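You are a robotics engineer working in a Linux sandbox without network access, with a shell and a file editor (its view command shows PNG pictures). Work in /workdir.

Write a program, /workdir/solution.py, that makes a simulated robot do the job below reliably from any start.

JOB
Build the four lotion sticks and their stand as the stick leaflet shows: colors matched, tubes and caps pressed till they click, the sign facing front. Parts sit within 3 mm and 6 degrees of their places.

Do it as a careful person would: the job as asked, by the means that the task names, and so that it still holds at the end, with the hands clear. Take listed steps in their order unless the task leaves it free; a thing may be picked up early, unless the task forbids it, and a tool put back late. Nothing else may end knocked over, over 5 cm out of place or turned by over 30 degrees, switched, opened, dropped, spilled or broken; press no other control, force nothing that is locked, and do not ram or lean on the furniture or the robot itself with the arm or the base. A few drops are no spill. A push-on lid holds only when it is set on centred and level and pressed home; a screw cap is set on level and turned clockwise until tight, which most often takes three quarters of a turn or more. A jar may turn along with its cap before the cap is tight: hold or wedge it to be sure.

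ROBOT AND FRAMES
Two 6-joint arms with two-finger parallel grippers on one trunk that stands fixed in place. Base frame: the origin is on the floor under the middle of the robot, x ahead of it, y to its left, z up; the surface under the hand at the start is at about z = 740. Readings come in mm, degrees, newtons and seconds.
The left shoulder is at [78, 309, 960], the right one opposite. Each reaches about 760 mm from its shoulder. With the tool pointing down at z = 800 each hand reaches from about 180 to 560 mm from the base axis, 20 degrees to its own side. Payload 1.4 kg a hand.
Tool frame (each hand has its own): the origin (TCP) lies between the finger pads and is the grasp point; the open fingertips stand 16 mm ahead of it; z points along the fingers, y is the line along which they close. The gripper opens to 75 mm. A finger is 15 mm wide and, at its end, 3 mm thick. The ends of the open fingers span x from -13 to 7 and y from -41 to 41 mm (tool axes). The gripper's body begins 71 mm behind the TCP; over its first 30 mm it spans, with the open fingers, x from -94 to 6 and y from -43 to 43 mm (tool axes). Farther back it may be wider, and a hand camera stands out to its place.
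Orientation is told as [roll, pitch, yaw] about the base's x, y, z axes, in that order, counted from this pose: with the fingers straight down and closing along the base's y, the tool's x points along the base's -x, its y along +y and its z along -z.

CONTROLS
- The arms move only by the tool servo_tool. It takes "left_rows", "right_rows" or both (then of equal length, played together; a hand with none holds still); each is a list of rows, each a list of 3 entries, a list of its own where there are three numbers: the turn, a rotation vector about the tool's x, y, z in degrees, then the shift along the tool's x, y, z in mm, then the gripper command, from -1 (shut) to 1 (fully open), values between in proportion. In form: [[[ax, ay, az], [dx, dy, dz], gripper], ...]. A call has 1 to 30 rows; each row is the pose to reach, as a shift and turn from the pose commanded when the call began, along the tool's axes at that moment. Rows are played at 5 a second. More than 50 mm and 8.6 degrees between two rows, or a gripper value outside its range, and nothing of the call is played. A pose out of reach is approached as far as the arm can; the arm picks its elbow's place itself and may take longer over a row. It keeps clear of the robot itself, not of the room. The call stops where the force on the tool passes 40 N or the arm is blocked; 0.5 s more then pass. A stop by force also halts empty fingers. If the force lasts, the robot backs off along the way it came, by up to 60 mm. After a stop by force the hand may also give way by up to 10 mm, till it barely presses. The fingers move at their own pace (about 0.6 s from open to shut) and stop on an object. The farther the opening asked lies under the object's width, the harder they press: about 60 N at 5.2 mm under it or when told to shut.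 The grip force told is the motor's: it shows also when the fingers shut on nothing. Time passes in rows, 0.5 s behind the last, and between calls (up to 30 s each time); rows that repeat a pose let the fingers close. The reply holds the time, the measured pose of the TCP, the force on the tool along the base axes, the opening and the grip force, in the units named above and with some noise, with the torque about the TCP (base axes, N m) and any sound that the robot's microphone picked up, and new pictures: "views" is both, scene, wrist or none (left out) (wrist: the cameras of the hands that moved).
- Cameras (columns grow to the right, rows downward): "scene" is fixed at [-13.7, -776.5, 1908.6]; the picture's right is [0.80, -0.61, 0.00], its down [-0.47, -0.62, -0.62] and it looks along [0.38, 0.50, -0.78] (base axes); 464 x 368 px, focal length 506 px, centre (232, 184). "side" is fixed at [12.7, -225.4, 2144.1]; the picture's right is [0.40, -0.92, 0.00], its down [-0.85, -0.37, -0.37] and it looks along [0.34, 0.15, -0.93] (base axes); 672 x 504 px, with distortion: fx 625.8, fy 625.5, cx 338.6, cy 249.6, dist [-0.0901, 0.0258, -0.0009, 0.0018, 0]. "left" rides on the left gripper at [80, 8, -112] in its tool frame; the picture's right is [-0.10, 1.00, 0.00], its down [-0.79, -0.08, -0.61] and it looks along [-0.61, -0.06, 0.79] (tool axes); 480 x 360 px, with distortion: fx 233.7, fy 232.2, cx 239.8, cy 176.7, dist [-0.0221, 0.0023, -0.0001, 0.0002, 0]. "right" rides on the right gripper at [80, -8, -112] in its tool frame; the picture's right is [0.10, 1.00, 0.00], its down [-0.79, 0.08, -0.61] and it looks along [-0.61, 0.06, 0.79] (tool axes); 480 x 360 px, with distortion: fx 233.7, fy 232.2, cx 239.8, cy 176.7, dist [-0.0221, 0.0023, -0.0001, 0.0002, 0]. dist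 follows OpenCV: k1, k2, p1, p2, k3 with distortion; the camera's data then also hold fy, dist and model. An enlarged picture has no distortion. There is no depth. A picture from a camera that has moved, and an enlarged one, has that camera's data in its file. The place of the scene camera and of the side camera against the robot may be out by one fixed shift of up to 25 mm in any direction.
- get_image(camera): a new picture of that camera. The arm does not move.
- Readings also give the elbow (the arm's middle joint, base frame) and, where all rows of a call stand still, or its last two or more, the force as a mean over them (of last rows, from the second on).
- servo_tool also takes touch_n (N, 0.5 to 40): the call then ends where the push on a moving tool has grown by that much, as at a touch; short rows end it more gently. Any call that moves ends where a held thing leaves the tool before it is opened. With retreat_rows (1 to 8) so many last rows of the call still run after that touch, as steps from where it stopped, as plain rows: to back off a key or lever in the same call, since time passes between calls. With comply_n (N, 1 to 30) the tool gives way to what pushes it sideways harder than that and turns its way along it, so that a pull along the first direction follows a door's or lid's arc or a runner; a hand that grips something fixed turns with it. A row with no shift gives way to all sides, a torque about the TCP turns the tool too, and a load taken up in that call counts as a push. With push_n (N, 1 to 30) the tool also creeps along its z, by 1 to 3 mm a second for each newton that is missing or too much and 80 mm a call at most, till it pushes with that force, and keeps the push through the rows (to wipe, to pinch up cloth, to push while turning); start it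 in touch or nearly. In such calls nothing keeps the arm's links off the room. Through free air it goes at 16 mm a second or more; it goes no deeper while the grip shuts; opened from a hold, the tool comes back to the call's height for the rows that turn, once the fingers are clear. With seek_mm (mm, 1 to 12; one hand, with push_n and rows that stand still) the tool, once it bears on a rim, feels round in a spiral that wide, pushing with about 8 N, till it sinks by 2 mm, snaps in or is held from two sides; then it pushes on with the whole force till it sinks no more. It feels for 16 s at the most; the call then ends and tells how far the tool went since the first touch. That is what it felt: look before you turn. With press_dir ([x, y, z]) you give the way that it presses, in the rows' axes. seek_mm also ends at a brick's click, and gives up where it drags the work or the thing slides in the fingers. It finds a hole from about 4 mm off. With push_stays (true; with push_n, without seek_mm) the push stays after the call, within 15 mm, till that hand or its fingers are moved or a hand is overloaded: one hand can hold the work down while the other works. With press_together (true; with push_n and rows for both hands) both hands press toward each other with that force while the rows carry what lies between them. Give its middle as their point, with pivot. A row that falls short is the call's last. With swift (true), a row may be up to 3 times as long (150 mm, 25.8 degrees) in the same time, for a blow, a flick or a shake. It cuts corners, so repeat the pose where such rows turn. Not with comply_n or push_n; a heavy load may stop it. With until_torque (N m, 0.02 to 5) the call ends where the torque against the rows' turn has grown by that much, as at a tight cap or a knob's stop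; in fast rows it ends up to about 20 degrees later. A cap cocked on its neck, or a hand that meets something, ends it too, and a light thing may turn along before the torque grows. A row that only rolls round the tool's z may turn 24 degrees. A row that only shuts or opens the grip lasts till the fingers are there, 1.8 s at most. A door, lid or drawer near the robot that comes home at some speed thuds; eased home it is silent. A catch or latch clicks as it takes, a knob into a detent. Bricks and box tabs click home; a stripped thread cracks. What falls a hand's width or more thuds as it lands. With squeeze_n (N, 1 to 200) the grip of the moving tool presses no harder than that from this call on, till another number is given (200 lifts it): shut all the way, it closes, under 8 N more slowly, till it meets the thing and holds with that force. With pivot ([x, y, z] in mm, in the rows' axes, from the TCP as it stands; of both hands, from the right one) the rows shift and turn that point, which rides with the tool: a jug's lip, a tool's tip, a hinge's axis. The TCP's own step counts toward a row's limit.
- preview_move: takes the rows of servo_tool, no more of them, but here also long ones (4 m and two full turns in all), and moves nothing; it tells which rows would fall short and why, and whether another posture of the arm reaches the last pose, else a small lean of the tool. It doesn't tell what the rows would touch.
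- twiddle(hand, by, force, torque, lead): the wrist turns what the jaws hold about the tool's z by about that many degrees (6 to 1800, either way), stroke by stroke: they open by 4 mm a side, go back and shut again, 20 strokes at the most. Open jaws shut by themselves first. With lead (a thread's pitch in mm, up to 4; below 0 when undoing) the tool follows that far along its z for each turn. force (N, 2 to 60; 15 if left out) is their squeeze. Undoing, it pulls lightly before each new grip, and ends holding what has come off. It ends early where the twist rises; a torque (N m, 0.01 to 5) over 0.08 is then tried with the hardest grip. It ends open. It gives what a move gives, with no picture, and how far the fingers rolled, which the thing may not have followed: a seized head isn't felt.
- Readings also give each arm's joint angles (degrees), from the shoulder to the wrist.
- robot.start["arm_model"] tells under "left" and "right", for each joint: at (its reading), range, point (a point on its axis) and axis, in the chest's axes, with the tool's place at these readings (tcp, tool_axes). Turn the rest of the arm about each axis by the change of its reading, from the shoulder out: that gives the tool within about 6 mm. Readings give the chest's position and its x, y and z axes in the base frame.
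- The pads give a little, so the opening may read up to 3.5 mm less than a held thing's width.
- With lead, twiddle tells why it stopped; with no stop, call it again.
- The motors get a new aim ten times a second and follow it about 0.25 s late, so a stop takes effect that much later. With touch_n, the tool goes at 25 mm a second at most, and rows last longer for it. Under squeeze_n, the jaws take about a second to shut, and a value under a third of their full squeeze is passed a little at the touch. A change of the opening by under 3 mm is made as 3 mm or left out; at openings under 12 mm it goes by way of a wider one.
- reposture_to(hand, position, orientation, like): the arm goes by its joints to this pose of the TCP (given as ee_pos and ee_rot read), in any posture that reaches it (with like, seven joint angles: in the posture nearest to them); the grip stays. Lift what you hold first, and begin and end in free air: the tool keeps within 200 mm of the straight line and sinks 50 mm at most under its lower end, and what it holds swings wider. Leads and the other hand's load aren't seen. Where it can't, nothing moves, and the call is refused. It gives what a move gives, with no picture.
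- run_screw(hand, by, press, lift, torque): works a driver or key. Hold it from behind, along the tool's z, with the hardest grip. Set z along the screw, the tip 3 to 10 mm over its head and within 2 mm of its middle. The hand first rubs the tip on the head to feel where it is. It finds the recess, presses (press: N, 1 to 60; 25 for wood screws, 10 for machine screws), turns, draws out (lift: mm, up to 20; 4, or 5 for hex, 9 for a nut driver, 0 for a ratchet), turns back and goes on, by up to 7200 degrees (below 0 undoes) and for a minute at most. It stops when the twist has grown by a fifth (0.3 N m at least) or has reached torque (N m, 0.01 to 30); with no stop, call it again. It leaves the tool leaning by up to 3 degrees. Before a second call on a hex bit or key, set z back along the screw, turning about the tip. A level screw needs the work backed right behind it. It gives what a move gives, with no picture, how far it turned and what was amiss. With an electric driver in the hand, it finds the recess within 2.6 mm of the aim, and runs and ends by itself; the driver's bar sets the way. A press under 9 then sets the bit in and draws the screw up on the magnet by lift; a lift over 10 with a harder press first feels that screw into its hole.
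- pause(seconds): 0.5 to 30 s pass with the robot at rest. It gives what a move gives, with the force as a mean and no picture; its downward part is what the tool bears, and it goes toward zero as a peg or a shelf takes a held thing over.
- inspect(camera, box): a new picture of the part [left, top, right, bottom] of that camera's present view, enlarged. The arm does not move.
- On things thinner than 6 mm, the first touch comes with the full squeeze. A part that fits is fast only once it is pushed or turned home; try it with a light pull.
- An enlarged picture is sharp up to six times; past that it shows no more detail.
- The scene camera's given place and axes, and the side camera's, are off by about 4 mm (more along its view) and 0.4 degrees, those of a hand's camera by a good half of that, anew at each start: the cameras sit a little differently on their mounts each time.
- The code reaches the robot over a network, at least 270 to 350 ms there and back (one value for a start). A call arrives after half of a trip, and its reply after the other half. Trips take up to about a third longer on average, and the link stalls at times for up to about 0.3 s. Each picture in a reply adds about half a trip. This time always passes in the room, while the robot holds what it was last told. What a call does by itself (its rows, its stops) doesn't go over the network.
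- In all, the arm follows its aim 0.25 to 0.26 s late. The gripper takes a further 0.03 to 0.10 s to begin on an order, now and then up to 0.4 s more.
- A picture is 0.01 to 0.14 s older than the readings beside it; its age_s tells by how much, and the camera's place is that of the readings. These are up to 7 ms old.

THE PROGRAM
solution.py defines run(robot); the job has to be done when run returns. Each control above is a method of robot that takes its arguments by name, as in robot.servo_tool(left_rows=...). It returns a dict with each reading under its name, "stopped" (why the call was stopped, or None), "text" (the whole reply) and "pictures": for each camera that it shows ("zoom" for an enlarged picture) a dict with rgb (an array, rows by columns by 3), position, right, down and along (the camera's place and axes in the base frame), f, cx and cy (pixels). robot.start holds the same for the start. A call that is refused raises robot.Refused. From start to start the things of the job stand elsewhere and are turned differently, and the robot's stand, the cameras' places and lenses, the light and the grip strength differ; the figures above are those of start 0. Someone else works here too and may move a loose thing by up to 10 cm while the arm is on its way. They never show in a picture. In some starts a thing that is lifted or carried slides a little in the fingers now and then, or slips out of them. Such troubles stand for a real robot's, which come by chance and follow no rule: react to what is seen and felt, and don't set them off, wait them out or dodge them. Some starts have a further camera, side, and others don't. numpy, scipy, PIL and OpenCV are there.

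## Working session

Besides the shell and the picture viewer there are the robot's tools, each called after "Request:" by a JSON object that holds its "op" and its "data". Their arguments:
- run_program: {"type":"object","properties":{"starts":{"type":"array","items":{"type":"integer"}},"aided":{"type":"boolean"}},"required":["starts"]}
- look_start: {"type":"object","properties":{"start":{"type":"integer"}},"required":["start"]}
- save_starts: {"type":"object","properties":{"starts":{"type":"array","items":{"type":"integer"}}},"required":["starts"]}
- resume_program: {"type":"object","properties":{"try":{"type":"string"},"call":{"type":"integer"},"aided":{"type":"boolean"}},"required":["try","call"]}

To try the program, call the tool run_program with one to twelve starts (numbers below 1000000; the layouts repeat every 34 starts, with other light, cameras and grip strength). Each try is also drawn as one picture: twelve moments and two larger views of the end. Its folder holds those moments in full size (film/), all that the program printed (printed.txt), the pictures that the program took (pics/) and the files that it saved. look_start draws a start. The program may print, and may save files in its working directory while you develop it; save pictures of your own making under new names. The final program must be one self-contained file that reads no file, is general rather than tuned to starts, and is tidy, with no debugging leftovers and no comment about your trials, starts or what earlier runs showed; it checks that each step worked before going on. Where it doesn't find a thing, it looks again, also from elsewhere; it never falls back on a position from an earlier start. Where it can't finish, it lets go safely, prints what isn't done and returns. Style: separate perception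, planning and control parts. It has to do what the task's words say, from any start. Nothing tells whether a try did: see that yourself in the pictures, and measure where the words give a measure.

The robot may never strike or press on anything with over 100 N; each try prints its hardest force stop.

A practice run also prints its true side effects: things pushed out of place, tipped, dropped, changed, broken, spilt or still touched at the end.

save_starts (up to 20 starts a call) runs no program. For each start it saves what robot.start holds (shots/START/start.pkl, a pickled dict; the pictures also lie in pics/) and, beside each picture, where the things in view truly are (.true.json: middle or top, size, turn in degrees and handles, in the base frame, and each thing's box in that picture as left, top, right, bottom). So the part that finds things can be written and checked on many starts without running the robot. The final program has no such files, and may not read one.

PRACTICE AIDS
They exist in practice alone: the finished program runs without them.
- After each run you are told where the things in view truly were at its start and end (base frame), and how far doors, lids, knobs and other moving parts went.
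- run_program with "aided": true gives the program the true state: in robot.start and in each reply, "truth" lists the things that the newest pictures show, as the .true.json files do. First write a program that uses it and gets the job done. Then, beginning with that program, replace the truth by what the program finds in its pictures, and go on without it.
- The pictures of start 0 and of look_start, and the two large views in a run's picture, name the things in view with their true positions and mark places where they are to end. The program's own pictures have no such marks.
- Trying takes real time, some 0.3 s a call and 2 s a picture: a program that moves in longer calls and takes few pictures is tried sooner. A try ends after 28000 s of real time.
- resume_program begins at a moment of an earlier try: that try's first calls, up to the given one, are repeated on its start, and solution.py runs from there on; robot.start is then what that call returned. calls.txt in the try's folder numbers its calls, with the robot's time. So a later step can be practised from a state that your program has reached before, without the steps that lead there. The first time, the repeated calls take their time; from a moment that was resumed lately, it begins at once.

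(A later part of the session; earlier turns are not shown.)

View /workdir/runs/063_start141/film.png

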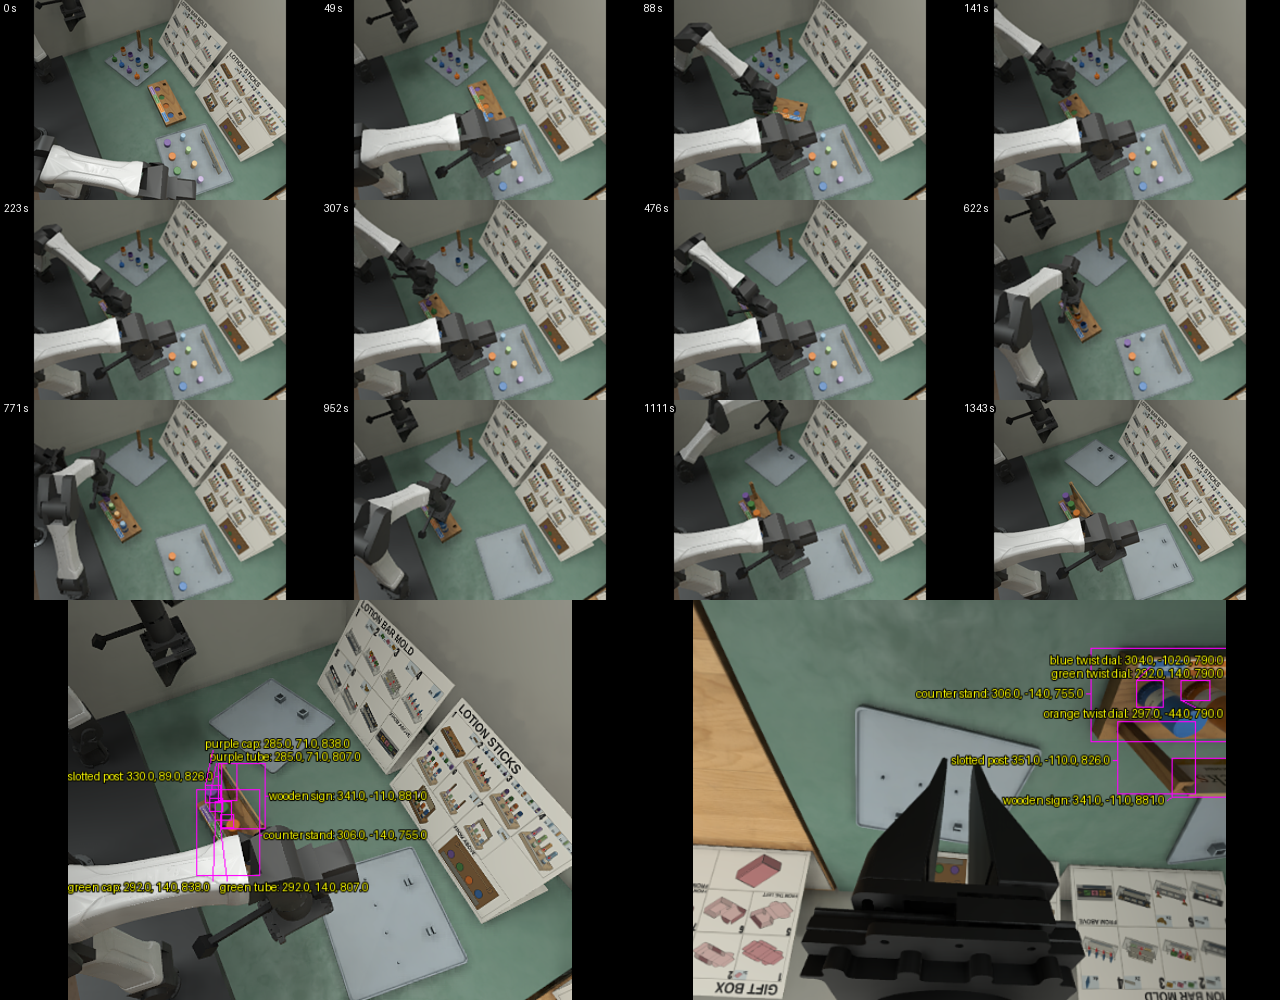

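```bash
cd /workdir && cat src/10_geometry.py src/15_kinematics.py src/20_shapes.py
```

```text
import copy
import functools
import itertools
from collections import namedtuple

import cv2
import numpy as np
from scipy.linalg import block_diag
from scipy.sparse import coo_matrix
from scipy.sparse.csgraph import dijkstra
from scipy.spatial import ConvexHull, cKDTree
from scipy.spatial.distance import cdist
from scipy.spatial.transform import Rotation

# ======================================================================================
# Geometry: poses are 4 x 4 matrices, lengths are in mm, angles in degrees
# ======================================================================================

X, Y, Z = np.eye(3)


def shift(*offset):
    pose = np.eye(4)
    pose[:3, 3] = offset[0] if len(offset) == 1 else offset
    return pose


def turn(vector):
    """The rotation by a rotation vector."""
    pose = np.eye(4)
    pose[:3, :3] = cv2.Rodrigues(np.radians(np.asarray(vector, float)))[0]
    return pose


def turn_of(pose):
    skew = np.array([pose[2, 1] - pose[1, 2], pose[0, 2] - pose[2, 0], pose[1, 0] - pose[0, 1]])
    angle = np.arctan2(length(skew), np.trace(pose[:3, :3]) - 1)
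    if angle > 3:
        return Rotation.from_matrix(pose[:3, :3]).as_rotvec(degrees=True)
    return skew * np.degrees(angle) / (length(skew) + 1e-15)


def inverse(pose):
    result = np.eye(4)
    result[:3, :3] = pose[:3, :3].T
    result[:3, 3] = -pose[:3, :3].T @ pose[:3, 3]
    return result


def apply(pose, points):
    return np.asarray(points, float) @ pose[:3, :3].T + pose[:3, 3]


def nudge(pose, step, pivot=None):
    """The pose shifted by step[:3] and turned by step[3:] about its origin (outer axes)."""
    pivot = pose[:3, 3] if pivot is None else pivot
    return shift(pivot + step[:3]) @ turn(step[3:]) @ shift(-pivot) @ pose


def difference(goal, pose):
    """The step that nudges pose to goal."""
    return np.r_[goal[:3, 3] - pose[:3, 3], turn_of(goal @ inverse(pose))]


def cross(a, b):
    return a[..., [1, 2, 0]] * b[..., [2, 0, 1]] - a[..., [2, 0, 1]] * b[..., [1, 2, 0]]


def lever(offset):
    """How a body's step (shift, turn) shows at a point `offset` away from the centre of the turn."""
    slopes = np.eye(6)
    slopes[:3, 3:] = np.radians(cross(np.eye(3), offset)).T
    return slopes


def unit(vectors):
    return vectors / (np.linalg.norm(vectors, axis=-1, keepdims=True) + 1e-12)


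def length(vector):
    return float(np.linalg.norm(vector))


def wrap(angle):
    return (angle + 180.0) % 360.0 - 180.0


def bearing(vector):
    return float(np.degrees(np.arctan2(vector[1], vector[0])))


def lean(pose):
    """The angle between a pose's z axis and the vertical."""
    return float(np.degrees(np.arccos(np.clip(pose[2, 2], -1, 1))))


def standing(x, y, z, yaw=0.0):
    return shift(x, y, z) @ turn(Z * yaw)


def yaw_of(pose):
    return bearing(pose[:3, 0])


# ======================================================================================
# Kinematics
# ======================================================================================

DOWN = np.diag([-1.0, 1.0, -1.0, 1.0])
JOINTS = [0, 1, 3, 4, 5, 6]
WRIST = np.array([0.0, 0.0, -166.0])
CAMERA = np.array([80.0, 0.0, -112.0])
# The robot doesn't let a hand's camera get both behind this x and below this z: its base is there.
BASE_CORNER = np.array([193.0, 864.0])


def tool_pose(position, heading, tilt=0.0, roll=0.0):
    """Fingers down, then tilted forward towards the heading, then rolled about themselves."""
    return shift(position) @ turn(Z * heading) @ turn(-Y * tilt) @ turn(Z * roll) @ DOWN


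class Chain:
    """The joints of one arm."""

    def __init__(self, model, chest):
        self.rest = np.array(model["at"], float)[JOINTS]
        self.limits = np.array(model["range"], float)[JOINTS]
        self.points = apply(chest, np.array(model["point"], float)[JOINTS])
        self.axes = unit(np.array(model["axis"], float)[JOINTS] @ chest[:3, :3].T)
        tool = shift(model["tcp"])
        tool[:3, :3] = Rotation.from_matrix(np.array(model["tool_axes"]).T).as_matrix()
        self.tool = chest @ tool
        self.foot = self.points[0]

    def forward(self, angles):
        """The tool's pose, and the axis and a point of each joint."""
        pose, axes, points = np.eye(4), np.zeros((6, 3)), np.zeros((6, 3))
        for k, (axis, point) in enumerate(zip(self.axes, self.points)):
            axes[k], points[k] = pose[:3, :3] @ axis, pose[:3, :3] @ point + pose[:3, 3]
            joint = turn(axis * (angles[k] - self.rest[k]))
            joint[:3, 3] = point - joint[:3, :3] @ point
            pose = pose @ joint
        return pose @ self.tool, axes, points

    def jacobian(self, angles, at):
        """How a point that rides with the tool shifts and turns for a degree of each joint."""
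        _, axes, points = self.forward(angles)
        return np.vstack([np.radians(cross(axes, at - points)).T, axes.T])

    def refine(self, goal, angles, offsets=0.0):
        """The readings near `angles` that reach a pose when the joints are off by `offsets`, or None."""
        angles, scale = np.array(angles, float), np.array([1, 1, 1, 3, 3, 3])
        for _ in range(18):
            pose, axes, points = self.forward(angles + offsets)
            error = difference(goal, pose) * scale
            if length(error) < 0.02:
                return angles
            slopes = np.vstack([np.radians(cross(axes, pose[:3, 3] - points)).T, 3 * axes.T])
            step = np.linalg.solve(slopes.T @ slopes + 0.01 * np.eye(6), slopes.T @ error)
            angles = np.clip(angles + step * min(1, 35 / abs(step).max()), *self.limits.T)
        return None

    def solve(self, goal, offsets=0.0):
        """The readings that reach a pose, or None."""
        angles = np.array([self.axes[0, 2] * bearing(apply(goal, WRIST) - self.foot), 30, 85, 50, 90, 0])
        pose, axes, _ = self.forward(angles)
        rest = inverse(pose) @ goal
        roll = bearing((rest[0, 0] + rest[1, 1], rest[1, 0] - rest[0, 1]))
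        angles[5] = np.clip(roll * axes[5] @ pose[:3, 2], *self.limits[5])
        return self.refine(goal, angles, offsets)

    def bones(self, angles):
        """Points along the middle of the links: those up to the elbow, the forearm, and the hand with its camera."""
        tool, _, points = self.forward(angles)
        knots = [points[0] - 100 * Z, *points, *apply(tool, [(-45, 0, -80), CAMERA])]
        bones = np.linspace(knots[:-1], knots[1:], 10, axis=1)
        return [part.reshape(-1, 3) for part in np.split(bones, [3, 5])]

    def slack(self, angles):
        """How far the joints are from their ends, the elbow from being stretched, and the camera from the base."""
        return min((angles - self.limits[:, 0]).min(), (self.limits[:, 1] - angles).min(), (angles[2] - 18) / 2,
                   (apply(self.forward(angles)[0], CAMERA)[::2] - BASE_CORNER).max())

# ======================================================================================
# Perception 1: what the things look like
# ======================================================================================

TABLE_Z = 740.0
TRAY_Z = 745.0
COLOURS = ("purple", "green", "orange", "blue")

# Typical RGB of each material, lit from above and in shade, and how much its gloss varies its colour.
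MATERIALS = {
    "purple": ((140, 106, 195), (40, 35, 57), 0.35),
    "green": ((84, 150, 84), (30, 50, 33), 0.35),
    "orange": ((225, 135, 62), (64, 41, 21), 0.35),
    "blue": ((72, 132, 205), (24, 41, 59), 0.35),
    "pale purple": ((190, 176, 218), (77, 74, 92), 0.2),
    "pale green": ((180, 218, 162), (79, 98, 69), 0.2),
    "pale orange": ((221, 192, 136), (94, 80, 54), 0.2),
    "pale blue": ((161, 199, 219), (73, 95, 106), 0.2),
    "wood": ((175, 140, 90), (53, 48, 30), 0.25),
    "ochre": ((170, 138, 55), (66, 52, 16), 0.6),
    "paper": ((205, 210, 195), (65, 69, 61), 0.2),
    "grey": ((170, 180, 178), (65, 71, 68), 0.2),
    "tray": ((157, 176, 178), (83, 92, 93), 0.2),
    "mat": ((115, 146, 130), (62, 80, 71), 0.2),
}
MATERIAL = {name: index for index, name in enumerate(MATERIALS)}
HOLE = len(MATERIALS)
ANYTHING = HOLE + 1

# Points on visible edges: `across` leads from the `inner` material to the `outer` one, and
# `fade` is +1 where the outer side is the darker one, -1 where it is the lighter one.
Contour = namedtuple("Contour", "points along across inner outer fade")


def pick(contour, which):
    return Contour(*(field[which] for field in contour))


class Shape:
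    """A rigid model: edges between faces, round walls, and convex solids that hide things."""

    SPACING = 2.0

    def __init__(self):
        self.edges = []
        self.walls = []
        self.hulls = []
        self.skin = np.zeros((0, 3))

    def solid(self, points):
        points = np.array(points, float)
        hull = ConvexHull(points)
        self.hulls.append(hull.equations[np.unique(hull.equations.round(3), axis=0, return_index=True)[1]])
        skin = np.vstack([points, self.skin] + [np.linspace(a, b, int(length(a - b) / 6) + 2)
                                                for face in hull.simplices
                                                for a, b in itertools.combinations(points[face], 2)])
        self.skin = skin[np.unique(np.round(skin / 5), axis=0, return_index=True)[1]]
        self.middle = (skin.min(0) + skin.max(0)) / 2
        self.radius = np.linalg.norm(skin - self.middle, axis=1).max()
        return self

    def block(self, low, high):
        return self.solid(list(itertools.product(*zip(low, high))))

    def edge(self, points, along, normals, materials, across=None, convex=True, faint=False):
        first, second = (np.broadcast_to(n, points.shape) for n in normals)
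        if across is None:
            across = unit(second - first) * (1 if convex else -1)
        fields = [points, along, across, first, second,
                  [MATERIAL.get(m, m) for m in materials] + [convex + 2 * faint]]
        self.edges.append(np.hstack([np.broadcast_to(f, points.shape) for f in fields]))

    def line(self, start, end, normals, materials, across=None, margin=1.0):
        start, end = np.array(start, float), np.array(end, float)
        along = unit(end - start)
        count = max(2, int(length(end - start) / self.SPACING), min(int(1.5 * length(end - start)), 24))
        points = np.linspace(start + margin * along, end - margin * along, count)
        self.edge(points, along, normals, materials, across)

    def ring(self, radius):
        angles = np.linspace(0, 2 * np.pi, max(12, int(2 * np.pi * radius / 1.5)), endpoint=False)
        outward = np.stack([np.cos(angles), np.sin(angles), 0 * angles], 1)
        return outward, np.cross(Z, outward)

    def patch(self, middle, half_a, half_b, materials):
        """A flat rectangle of one material in another, facing along half_a x half_b."""
        middle, half_a, half_b = (np.array(v, float) for v in (middle, half_a, half_b))
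        normal = unit(np.cross(half_a, half_b))
        for out, side in ((half_a, half_b), (-half_a, half_b), (half_b, half_a), (-half_b, half_a)):
            self.line(middle + out - side, middle + out + side, (normal, normal), materials, unit(out))

    def box(self, low, high, material):
        bounds = np.array([low, high], float)
        for a, b in itertools.combinations(range(3), 2):
            for i, j in itertools.product((0, 1), repeat=2):
                start, end = bounds.copy()
                start[a] = end[a] = bounds[i, a]
                start[b] = end[b] = bounds[j, b]
                normals = (np.eye(3)[a] * (2 * i - 1), np.eye(3)[b] * (2 * j - 1))
                self.line(start, end, normals, (material, material))
        return self.block(low, high)

    def lathe(self, profile, faint=()):
        """A turned part from (radius, height, material from there on), bottom to top.

        Rims at the heights `faint` show only where they are part of the outline.
        """
        corners = np.array([point[:2] for point in profile], float)
        steps = unit(np.diff(corners, axis=0))
        normals = np.stack([steps[:, 1], -steps[:, 0]], 1)
        for k in range(1, len(profile) - 1):
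            outward, along = self.ring(corners[k, 0])
            faces = [outward * n[0] + Z * n[1] for n in normals[k - 1:k + 1]]
            across = unit(outward * (steps[k - 1, 0] + steps[k, 0]) + Z * (steps[k - 1, 1] + steps[k, 1]))
            self.edge(outward * corners[k, 0] + Z * corners[k, 1], along, faces,
                      (profile[k - 1][2], profile[k][2]), across, steps[k] @ normals[k - 1] < 1e-6,
                      corners[k, 1] in faint)
        for (r0, z0, material), (r1, z1, _) in zip(profile, profile[1:]):
            if r0 == r1 and z1 > z0:
                self.walls.append((r0, z0, z1, MATERIAL[material]))
                outward = self.ring(4.0)[0]
                self.solid(np.vstack([outward * r0 + Z * z0, outward * r0 + Z * z1]))
        return self

    def above(self, height):
        """A copy without the edges below a height."""
        shape = copy.copy(self)
        shape.edges = [edges[edges[:, 2] > height] for edges in self.edges]
        return shape

    def contour(self, eye, up):
        """The edges seen from `eye`; `eye` and the direction `up` are in the shape's axes."""
        if len(self.edges) > 1:
            self.edges = [np.vstack(self.edges)]
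        points, along, across, first, second, kind = np.split(self.edges[0], 6, axis=1)
        sight = unit(eye - points)
        sees_first, sees_second = (sight * first).sum(1) > 0.03, (sight * second).sum(1) > 0.03
        both = sees_first & sees_second & (kind[:, 2] < 2)
        outline = (sees_first ^ sees_second) & (kind[:, 2] % 2 > 0)
        fade = np.where(both, np.maximum(first @ up, 0) - np.maximum(second @ up, 0), 0)
        alike = kind[:, 0] == kind[:, 1]
        parts = [pick(Contour(points, along, np.where(both[:, None], across, unit(first + second)),
                              np.where(sees_first, kind[:, 0], kind[:, 1]).astype(int),
                              np.where(both, kind[:, 1], ANYTHING).astype(int),
                              np.where(alike, np.sign(fade), 0)),
                      outline | (both & (~alike | (abs(fade) > 0.5))))]
        distance = length(eye[:2])
        for radius, low, high, material in self.walls:
            if distance > radius + 1:
                heights = np.linspace(low + 0.7, high - 0.7, max(2, int((high - low) / 1.5)))[:, None]
                ones = np.ones(len(heights), int)
                for side in (-1, 1):
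                    angle = np.arctan2(eye[1], eye[0]) + side * np.arccos(radius / distance)
                    outward = np.outer(ones, [np.cos(angle), np.sin(angle), 0])
                    parts.append(Contour(outward * radius + Z * heights, np.outer(ones, Z), outward,
                                         ones * material, ones * ANYTHING, ones * 0.0))
        contour = Contour(*map(np.concatenate, zip(*parts)))
        return pick(contour, ~self.hides(contour.points, eye, -0.2))

    def hides(self, points, eye, margin):
        """Which points this shape, grown by the margin, hides from the eye."""
        hidden = np.zeros(len(points), bool)
        sight = unit(eye - points)
        near = np.flatnonzero(np.linalg.norm(cross(self.middle - points, sight), axis=1)
                              < self.radius + 2 * abs(margin))
        for planes in self.hulls if len(near) else ():
            height = points[near] @ planes[:, :3].T + planes[:, 3] - margin
            rate = sight[near] @ planes[:, :3].T
            reach = -height / np.where(abs(rate) < 1e-9, 1e-9, rate)
            enter = np.where(rate <= -1e-9, reach, -np.inf).max(1)
            leave = np.where(rate > -1e-9, reach, np.inf).min(1)
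            hidden[near] |= (enter < leave) & (leave > max(0.0, 4 * margin))
        return hidden

    def gap(self, points):
        """About the distance of each point from the shape, below 0 inside it."""
        return np.min([(points @ p[:, :3].T + p[:, 3]).max(1) for p in self.hulls], axis=0)


# The stand's axes: x along the row of wells from purple to blue, y to the back, z from its foot.
STAND_TOP = 30.0
WELL_DEPTH = 7.0
SOCKET_DEPTH = 19.0
POST_HEIGHT = 150.0
SLOT_FLOOR = 100.0
HOLDER_HEIGHT = 22.0
WELLS = {colour: np.array([58.0 * k - 87.0, -12.0]) for k, colour in enumerate(COLOURS)}
SOCKETS = (np.array([-100.0, 35.0]), np.array([100.0, 35.0]))


def stand_shape(top=STAND_TOP, well=15.8, socket=8.5, strip=0.3, label=27.2):
    shape = Shape().box((-130, -55, 0), (130, 55, top), "wood")
    outward, along = shape.ring(well)
    for colour, (x, y) in WELLS.items():
        shape.edge(outward * well + (x, y, top), along, (Z, Z), ("wood", ANYTHING), -outward)
        for side in (-1, 1):
            end = np.array([x + side * label, -42, top + strip])
            shape.line(end - 8.5 * Y, end + 8.5 * Y, (Z, Z), (colour, ANYTHING), side * X)
    for x, y in SOCKETS:
        shape.patch((x, y, top), X * socket, Y * socket, (HOLE, "wood"))
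    return shape


def tray_shape(a=145.0, b=137.0, h=9.0):
    shape = Shape().block((-a, -b, 0), (a, b, TRAY_Z - TABLE_Z))
    for out, side in ((X * a, Y * b), (-X * a, Y * b), (Y * b, X * a), (-Y * b, X * a)):
        shape.line(out - side + Z * h, out + side + Z * h, (Z, Z), ("tray", "mat"), unit(out), 15)
        shape.block(out - side, out + side - 7 * unit(out) + Z * h)
    return shape


def dial_shape(c, r=15.0, h=16.0, rb=11.5, hb=23.0, ch=0.9, rs=2.7, hs=51.0, top=55.0):
    return Shape().lathe([(0, 0, c), (r, 0, c), (r, h, c), (rb, h, c), (rb, hb - ch, c), (rb - ch, hb, c),
                          (rs, hb, c), (rs, hs, c), (1.0, top, c), (0, top, c)], [top])


def tube_shape(c, r=15.2, z1=9.5, z2=31.5, hn=42.0, rn=13.5, ri=12.55, h=52.0):
    return Shape().lathe([(0, 0, HOLE), (ri, 0, c), (r, 0, c), (r, z1, "paper"), (r, z2, c), (r, hn, c),
                          (rn, hn, c), (rn, h, c), (ri, h, HOLE), (0, h, HOLE)], [hn, h])


def refill_shape(c, r=11.45, z1=10.9, h=58.0):
    c = "pale " + c
    return Shape().lathe([(0, 0, "grey"), (r, 0, "grey"), (r, z1, c), (r, h - 2, c), (r - 0.8, h, c), (0, h, c)], [h - 2])


def cap_shape(c, r=16.0, ch=1.4, ri=14.0, h=30.0):
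    return Shape().lathe([(0, 0, HOLE), (ri, 0, c), (r, 0, c), (r, h - ch, c), (r - ch, h, c), (0, h, c)])


def post_shape(a=8.0, h=POST_HEIGHT, slot=2.5, floor=SLOT_FLOOR, back=0.0):
    """The slot opens towards +x."""
    shape = Shape().box((-a, -a, 0), (a, a, h), "wood")
    shape.patch((a, 0, (h + floor) / 2), Y * slot, Z * (h - floor) / 2, (HOLE, "wood"))
    shape.patch(((a + back) / 2, 0, h), X * (a - back) / 2, Y * slot, (HOLE, "wood"))
    return shape


def sign_shape(a=99.0, t=2.0, h=60.0, strip=11.8):
    """The text faces -y."""
    shape = Shape().block((-a, -t, 0), (a, t, h))
    shape.line((-a, -t, strip), (a, -t, strip), (-Y, -Y), ("ochre", "paper"), Z)
    shape.line((-a, -t, h), (a, -t, h), (-Y, Z), ("paper", ANYTHING))
    shape.line((-a, t, h), (a, t, h), (Y, Z), ("wood", "wood"))
    for side, band in ((-1, "ochre"), (1, "wood")):
        shape.line((-a, side * t, 0), (a, side * t, 0), (side * Y, -Z), (band, "wood"))
        shape.line((side * a, t, 0), (side * a, t, h), (Y, side * X), ("wood", "wood"))
        for low, high, face in ((0, strip, "ochre"), (strip, h, "paper")):
            shape.line((side * a, -t, low), (side * a, -t, high), (-Y, side * X), (face, "wood"))
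    return shape


# The middle of the pads in the tool's axes.
PAD = np.array([-2.0, 0.0, 6.0])
# Sections of a finger: place along the tool's z, extent along x, thickness.
FINGER = ((16, -6, 5, 3), (0, -14, 6, 5), (-15, -28, 6, 8.5), (-30, -48, 6, 14), (-48, -88, 6, 22), (-66, -88, 6, 26))


@functools.lru_cache(None)
def hand_shape(opening):
    shape = Shape().block((-90, -48, -100), (-4, 48, -58)).block((-80, -35, -230), (-10, 35, -100))
    for side in (-1, 1):
        for sections in zip(FINGER, FINGER[1:]):
            shape.solid([(x, side * (opening / 2 + y), z) for z, back, front, thick in sections
                         for x in (back, front) for y in (0, thick)])
    return shape


CAMERA_ARM = Shape().block((-15, -20, -135), (97, 20, -98))
```

```bash
cd /workdir && cat src/30_vision.py src/32_search.py
```

```text
# ======================================================================================
# Perception 2: fitting shapes to pictures
# ======================================================================================


def tone(rgb):
    """Colours as (red against green, blue against green, brightness), all logarithmic."""
    level = np.log(np.maximum(np.asarray(rgb, np.float32), 0) + 10)
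    red, green, blue = level[..., 0], level[..., 1], level[..., 2]
    return np.stack([red - green, blue - green, (red + green + blue) / 3], -1)


TONES = tone([material[:2] for material in MATERIALS.values()])
GLOSS = np.array([material[2] for material in MATERIALS.values()], np.float32)
NEUTRAL = np.float32([-0.06, -0.02])
GLARE = tone((255, 255, 255))[2]
WARM, BOUNCE = np.float32([0.4, -0.92]), 0.25


def likeness(tones, material, bounce=0.0):
    """How well colours suit a material, 0 to 1; the brightness counts for little.

    `bounce` is how far light thrown back by wood may tint the shaded sides.
    """
    known = np.minimum(material, HOLE - 1)
    lit, shaded, light = TONES[known, 0], TONES[known, 1], tones[..., 2]
    blend = np.clip((light - lit[..., 2]) / (shaded - lit)[..., 2], 0, 1)[..., None]
    glare = np.clip((light - GLARE) / 0.2 + 1, 0, 1)
    expected = ((lit + blend * (shaded - lit))[..., :2] - NEUTRAL) * (1 - glare[..., None])
    vivid = np.linalg.norm(expected, axis=-1)
    hue = (expected + 1e-4) / np.linalg.norm(expected + 1e-4, axis=-1, keepdims=True)
    off = tones[..., :2] - NEUTRAL - expected
    off = off - np.clip(off @ WARM, 0, bounce * np.minimum(1, 2 * blend[..., 0]))[..., None] * WARM
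    noise = 0.035 + 0.1 * glare + 0.05 * np.clip(4.0 - light, 0, 1)
    paler = (off * hue).sum(-1) / (noise + GLOSS[known] * vivid)
    other = (off[..., 0] * hue[..., 1] - off[..., 1] * hue[..., 0]) / (noise + 0.12 * vivid)
    odd = np.maximum(0, np.maximum(shaded[..., 2] - 0.5 - light, light - lit[..., 2] - 0.4)) / 0.25
    return np.where(np.asarray(material) >= HOLE, 1, np.exp(-0.5 * (paler ** 2 + other ** 2 + odd ** 2)))


class View:
    """A picture with its lens and the camera's pose as the robot tells it."""

    def __init__(self, picture, gain=(1.0, 1.0, 1.0)):
        balanced = np.minimum(picture["rgb"] * np.float32(gain) / min(gain), 255, dtype=np.float32)
        self.rgb = cv2.GaussianBlur(balanced, (0, 0), 0.6)
        self.size = np.array(self.rgb.shape[1::-1])
        self.focal = np.array([picture["f"], picture.get("fy", picture["f"])], float)
        self.centre = np.array([picture["cx"], picture["cy"]], float) - 0.5
        self.dist = np.array(picture.get("dist", np.zeros(5)), float)
        self.pose = shift(picture["position"])
        axes = np.stack([picture["right"], picture["down"], picture["along"]], 1)
        self.pose[:3, :3] = Rotation.from_matrix(axes).as_matrix()
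        self.maps = {}

    def pixels(self, points):
        """Where points given in the camera's axes show."""
        depth = np.maximum(points[..., 2], 1.0)
        x, y = np.clip(points[..., 0] / depth, -1.6, 1.6), np.clip(points[..., 1] / depth, -1.6, 1.6)
        k1, k2, p1, p2, k3 = self.dist
        r2 = x * x + y * y
        radial = 1 + r2 * (k1 + r2 * (k2 + r2 * k3))
        bent = np.stack([x * radial + 2 * p1 * x * y + p2 * (r2 + 2 * x * x),
                         y * radial + 2 * p2 * x * y + p1 * (r2 + 2 * y * y)], -1)
        return bent * self.focal + self.centre

    def rays(self, pixels):
        flat = ((np.asarray(pixels, float) - self.centre) / self.focal).reshape(-1, 1, 2)
        straight = cv2.undistortPoints(flat, np.eye(3), self.dist)[:, 0]
        return np.hstack([straight, np.ones((len(straight), 1))])

    def shows(self, pixels, margin=3):
        return ((pixels >= margin) & (pixels <= self.size - 1 - margin)).all(-1)

    def sample(self, pixels):
        return cv2.remap(self.rgb, pixels.astype(np.float32), None, cv2.INTER_LINEAR,
                         borderMode=cv2.BORDER_REPLICATE)

    def map(self, material):
        if material not in self.maps:
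            self.maps[material] = likeness(tone(self.rgb), material).astype(np.float32)
        return self.maps[material]


def visible_contour(view, shape, pose, up, others):
    """A shape's edges in a view, and what share of all they are; poses and `up` are in the camera's axes."""
    contour = shape.contour(inverse(pose)[:3, 3], pose[:3, :3].T @ up)
    points = apply(pose, contour.points)
    keep = view.shows(view.pixels(points)) & (points[:, 2] > 20)
    for other, where in others:
        back = inverse(where)
        keep[keep] = ~other.hides(apply(back, points[keep]), back[:3, 3], 1.0)
    return pick(contour, keep), keep.sum() / max(1, len(keep))


def trace(view, contour, pose):
    """The pixels of a contour, its normals in the picture, and each point's share of its length."""
    pixels, ahead, beside = (view.pixels(apply(pose, contour.points + 0.1 * step))
                             for step in (0, contour.along, contour.across))
    normals = unit((ahead - pixels)[:, ::-1] * (1, -1))
    normals *= np.sign(((beside - pixels) * normals).sum(1))[:, None]
    return pixels, normals, np.minimum(1.0, np.linalg.norm(ahead - pixels, axis=1) * 5)


def edge_candidates(view, contour, pixels, normals, reach, count=4):
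    """For each contour point, the offsets of the edges near it and how well they suit it."""
    side = 8
    steps = np.arange(-2 * int(reach) - side, 2 * int(reach) + side + 1) * 0.5
    lines = pixels[:, None] + steps[None, :, None] * normals[:, None]
    beside = (normals[:, ::-1] * (1, -1))[:, None]
    profile = (view.sample(lines - beside) + view.sample(lines) + view.sample(lines + beside)) / 3

    def moved(values, by):
        return values[:, side + by:values.shape[1] - side + by]

    before, peak, after = (np.linalg.norm(moved(profile, k + 2) - moved(profile, k - 2), axis=2) for k in (-1, 0, 1))
    contrast = peak / (moved(profile, 0).mean(2) + 30)
    weight = (peak >= before) & (peak > after) & view.shows(moved(lines, 0), 2)
    weight = weight * contrast ** 2 / (contrast ** 2 + 0.08 ** 2)
    tones, second = tone(profile), contour.outer[:, None]
    inner, outer = likeness(tones, contour.inner[:, None], BOUNCE), likeness(tones, second, BOUNCE)
    darker = moved(tones[..., 2], -4) - moved(tones[..., 2], 4)
    weight *= np.maximum(moved(inner, -4), moved(inner, -8)) * np.maximum(moved(outer, 4), moved(outer, 8))
    weight *= np.where(second == ANYTHING, 1 - 0.7 * moved(inner, 6) * np.exp(-(darker / 0.4) ** 2), 1)
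    fade = contour.fade[:, None] + (second == HOLE) - (contour.inner[:, None] == HOLE) * 1.0
    weight *= np.where(fade == 0, 1, np.clip(darker * fade / 0.1, 0, 1))
    offsets = steps[side:-side] + 0.25 * (before - after) / np.minimum(before - 2 * peak + after, -1e-6)
    best = np.argsort(-weight, axis=1)[:, :count]
    return np.take_along_axis(offsets, best, 1), np.take_along_axis(weight, best, 1)


# `support` tells for each shape what share of its visible contour lies on fitting edges,
# and `seen` what share of its contour is visible.
Fit = namedtuple("Fit", "values covariance support seen")
Layer = namedtuple("Layer", "view shape pose up")


def fit_shapes(layers_of, spread, hidden_by=(), reach=8, start=None):
    """Finds the values for which the layers, layers_of(values), lie on the pictures' edges.

    `spread` is the values' covariance about zero before looking. The shapes of one view hide each
    other; `hidden_by` lists further (shape, pose in the camera's axes) that only hide.
    """
    spread = np.asarray(spread, float)
    prior = np.linalg.inv(np.diag(spread ** 2) if spread.ndim == 1 else spread)
    values = np.zeros(len(prior)) if start is None else np.array(start, float)
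    for radius in (reach, max(4, reach / 2), 3, 2):
        layers = layers_of(values)
        moved = [layers_of(values + 0.01 * step) for step in np.eye(len(values))]
        rows, seen = [], np.zeros(len(layers))
        for k, layer in enumerate(layers):
            others = [(o.shape, o.pose) for o in layers if o is not layer and o.view is layer.view]
            contour, seen[k] = visible_contour(*layer, others + list(hidden_by))
            if len(contour.points):
                pixels, normals, share = trace(layer.view, contour, layer.pose)
                slopes = [0 * share if np.array_equal(m[k].pose, layer.pose) else
                          ((layer.view.pixels(apply(m[k].pose, contour.points)) - pixels) * normals).sum(1) / 0.01
                          for m in moved]
                rows.append((np.stack(slopes, 1), *edge_candidates(layer.view, contour, pixels, normals, radius),
                             share, np.full(len(share), k)))
        if not rows:
            return Fit(values, np.linalg.inv(prior), seen, seen)
        slopes, offsets, suits, share, owner = map(np.concatenate, zip(*rows))
        step = np.zeros(len(values))
        for width in np.geomspace(radius / 2, max(0.6, radius / 5), 6):
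            pull = suits * np.exp(-0.5 * ((offsets - (slopes @ step)[:, None]) / width) ** 2)
            target = (pull * offsets).sum(1) / (pull.sum(1) + 1e-9)
            trust = pull.sum(1) / (pull.sum(1) + 0.15)
            weight = trust * share / (2.0 + width ** 2)
            information = slopes.T @ (slopes * weight[:, None]) + prior
            step = np.linalg.solve(information, slopes.T @ (weight * target) - prior @ values)
        values = values + step
    close = suits * np.exp(-0.5 * (offsets - (slopes @ step)[:, None]) ** 2)
    support = np.bincount(owner, share * np.minimum(1, close.max(1) / 0.3), len(layers))
    support = support / (np.bincount(owner, share, len(layers)) + 6)
    return Fit(values, np.linalg.inv(information), support, seen)



def edge_map(view, inner, outer, direction, slack):
    """Where an edge from one material to another, in one of 16 directions, lies within `slack` pixels."""
    key = (inner, outer, direction, slack)
    if key not in view.maps:
        if "slopes" not in view.maps:
            scale = 4 * (view.rgb.mean(2, keepdims=True) + 30)
            across, down = (cv2.Sobel(view.rgb, -1, *order) / scale for order in ((1, 0), (0, 1)))
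            view.maps["slopes"] = [(a * b).sum(2) for a, b in ((across, across), (across, down), (down, down))]
        xx, xy, yy = view.maps["slopes"]
        c, s = np.float32([np.cos(direction * np.pi / 8), np.sin(direction * np.pi / 8)])
        squared = np.maximum(0, c * c * xx + 2 * c * s * xy + s * s * yy - 4 * (s * s * xx - 2 * c * s * xy + c * c * yy))
        edges = squared / (squared + 0.08 ** 2)
        for material, by in ((inner, 2.5), (outer, -2.5)):
            if material < HOLE:
                edges *= np.minimum(1, 2 * np.roll(view.map(material), (round(by * s), round(by * c)), (0, 1)))
        view.maps[key] = cv2.blur(cv2.dilate(edges, np.ones((slack + 1,) * 2, np.uint8)), (slack + 1,) * 2)
    return view.maps[key]


def slide(view, shape, pose, up, hidden_by, span):
    """The shift in the picture, up to `span` pixels, that best lays a shape on edges, and its score."""
    contour, seen = visible_contour(view, shape, pose, up, hidden_by)
    if len(contour.points) < 12:
        return np.zeros(2), 0.0
    contour = pick(contour, slice(None, None, 1 + len(contour.points) // 150))
    pixels, normals, share = trace(view, contour, pose)
    slack = int(np.clip(2 * round(np.ptp(pixels, axis=0).max() / 80), 2, 8))
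    count = int(np.clip(span / slack, 1, 12))
    shifts = np.array(list(itertools.product(np.linspace(-span, span, 2 * count + 1), repeat=2)))
    places = np.clip(np.round(pixels[:, None] + shifts), 0, view.size - 1).astype(int)
    directions = np.round(np.arctan2(normals[:, 1], normals[:, 0]) * 8 / np.pi).astype(int) % 16
    scores = sum(weight * edge_map(view, *kind, slack)[place[:, 1], place[:, 0]]
                 for weight, place, *kind in zip(share, places, contour.inner, contour.outer, directions))
    return shifts[scores.argmax()], scores.max() / (share.sum() + 3) * min(1.0, 0.3 + seen)


def slot_shade(view, pose):
    """How bright a post's top is, against beside it, where a pose in the camera's axes has the slot."""
    spots = apply(pose, [[(x, y + side, POST_HEIGHT) for x in (3, 4.5, 6) for y in (-0.8, 0, 0.8)]
                         for side in (0, -5.3, 5.3)])
    if unit(-spots[0, 0]) @ pose[:3, 2] < 0.2 or not view.shows(view.pixels(spots)).all():
        return 1.0
    slot, *beside = view.sample(view.pixels(spots)).mean(1) + 1
    if likeness(tone(beside), MATERIAL["wood"]).max() < 0.1:
        return 1.0
    return slot.sum() / np.sum(beside, axis=1).min()


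def search(view, camera, shape, material, rests, allowed, hidden_by, taken):
    """Guesses (score, pose), best first, for a shape that rests in one of the poses `rests`.

    Each patch of its main material is tried with each way of resting; `allowed` tells which places
    count, and `taken` lists the points of other things of that material.
    """
    back, eye, up = inverse(camera), camera[:3, 3], camera[2, :3]

    def placed(rest, pixel):
        middle, ray = apply(rest, shape.middle), camera[:3, :3] @ view.rays(pixel)[0]
        return shift(eye + ray * (middle[2] - eye[2]) / min(ray[2], -0.05) - middle) @ rest

    ground = [1.2 * view.map(MATERIAL[name]) for name in ("tray", "mat") if MATERIAL[name] != material]
    mask = np.uint8(view.map(material) > np.maximum(0.25, np.max(ground, axis=0)))
    for points in (apply(back, points) for points in taken):
        if points[:, 2].min() > 20:
            outline = cv2.convexHull(np.int32(np.round(view.pixels(points))))
            cv2.polylines(cv2.fillConvexPoly(mask, outline, 0), [outline], True, 0, 5)
    mask = cv2.morphologyEx(mask, cv2.MORPH_OPEN, np.ones((2, 2), np.uint8))
    _, _, stats, centres = cv2.connectedComponentsWithStats(mask)
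    patches = []
    for (_, _, width, height, area), centre in zip(stats[1:], centres[1:]):
        middle = apply(placed(rests[0], centre), shape.middle)
        size = shape.radius * view.focal[0] / max(apply(back, middle)[2], 30)
        if area > max(8, 0.008 * size ** 2) and allowed(middle, shape.radius):
            patches.append((area, centre, size, max(width, height)))
    guesses = []
    for _, centre, size, extent in sorted(patches, key=lambda patch: -patch[0])[:8]:
        for rest in rests:
            offset, score = slide(view, shape, back @ placed(rest, centre), up, hidden_by, max(0.6 * size, 0.4 * extent))
            guesses.append((score, rest, centre + offset, size))
    results = []
    for _, rest, pixel, size in sorted(guesses, key=lambda guess: -guess[0])[:12]:
        offset, score = slide(view, shape, back @ placed(rest, pixel), up, hidden_by, max(3, 0.12 * size))
        pose = placed(rest, pixel + offset)
        if allowed(apply(pose, shape.middle), 0):
            results.append((score, pose))
    return sorted(results, key=lambda result: -result[0])
```

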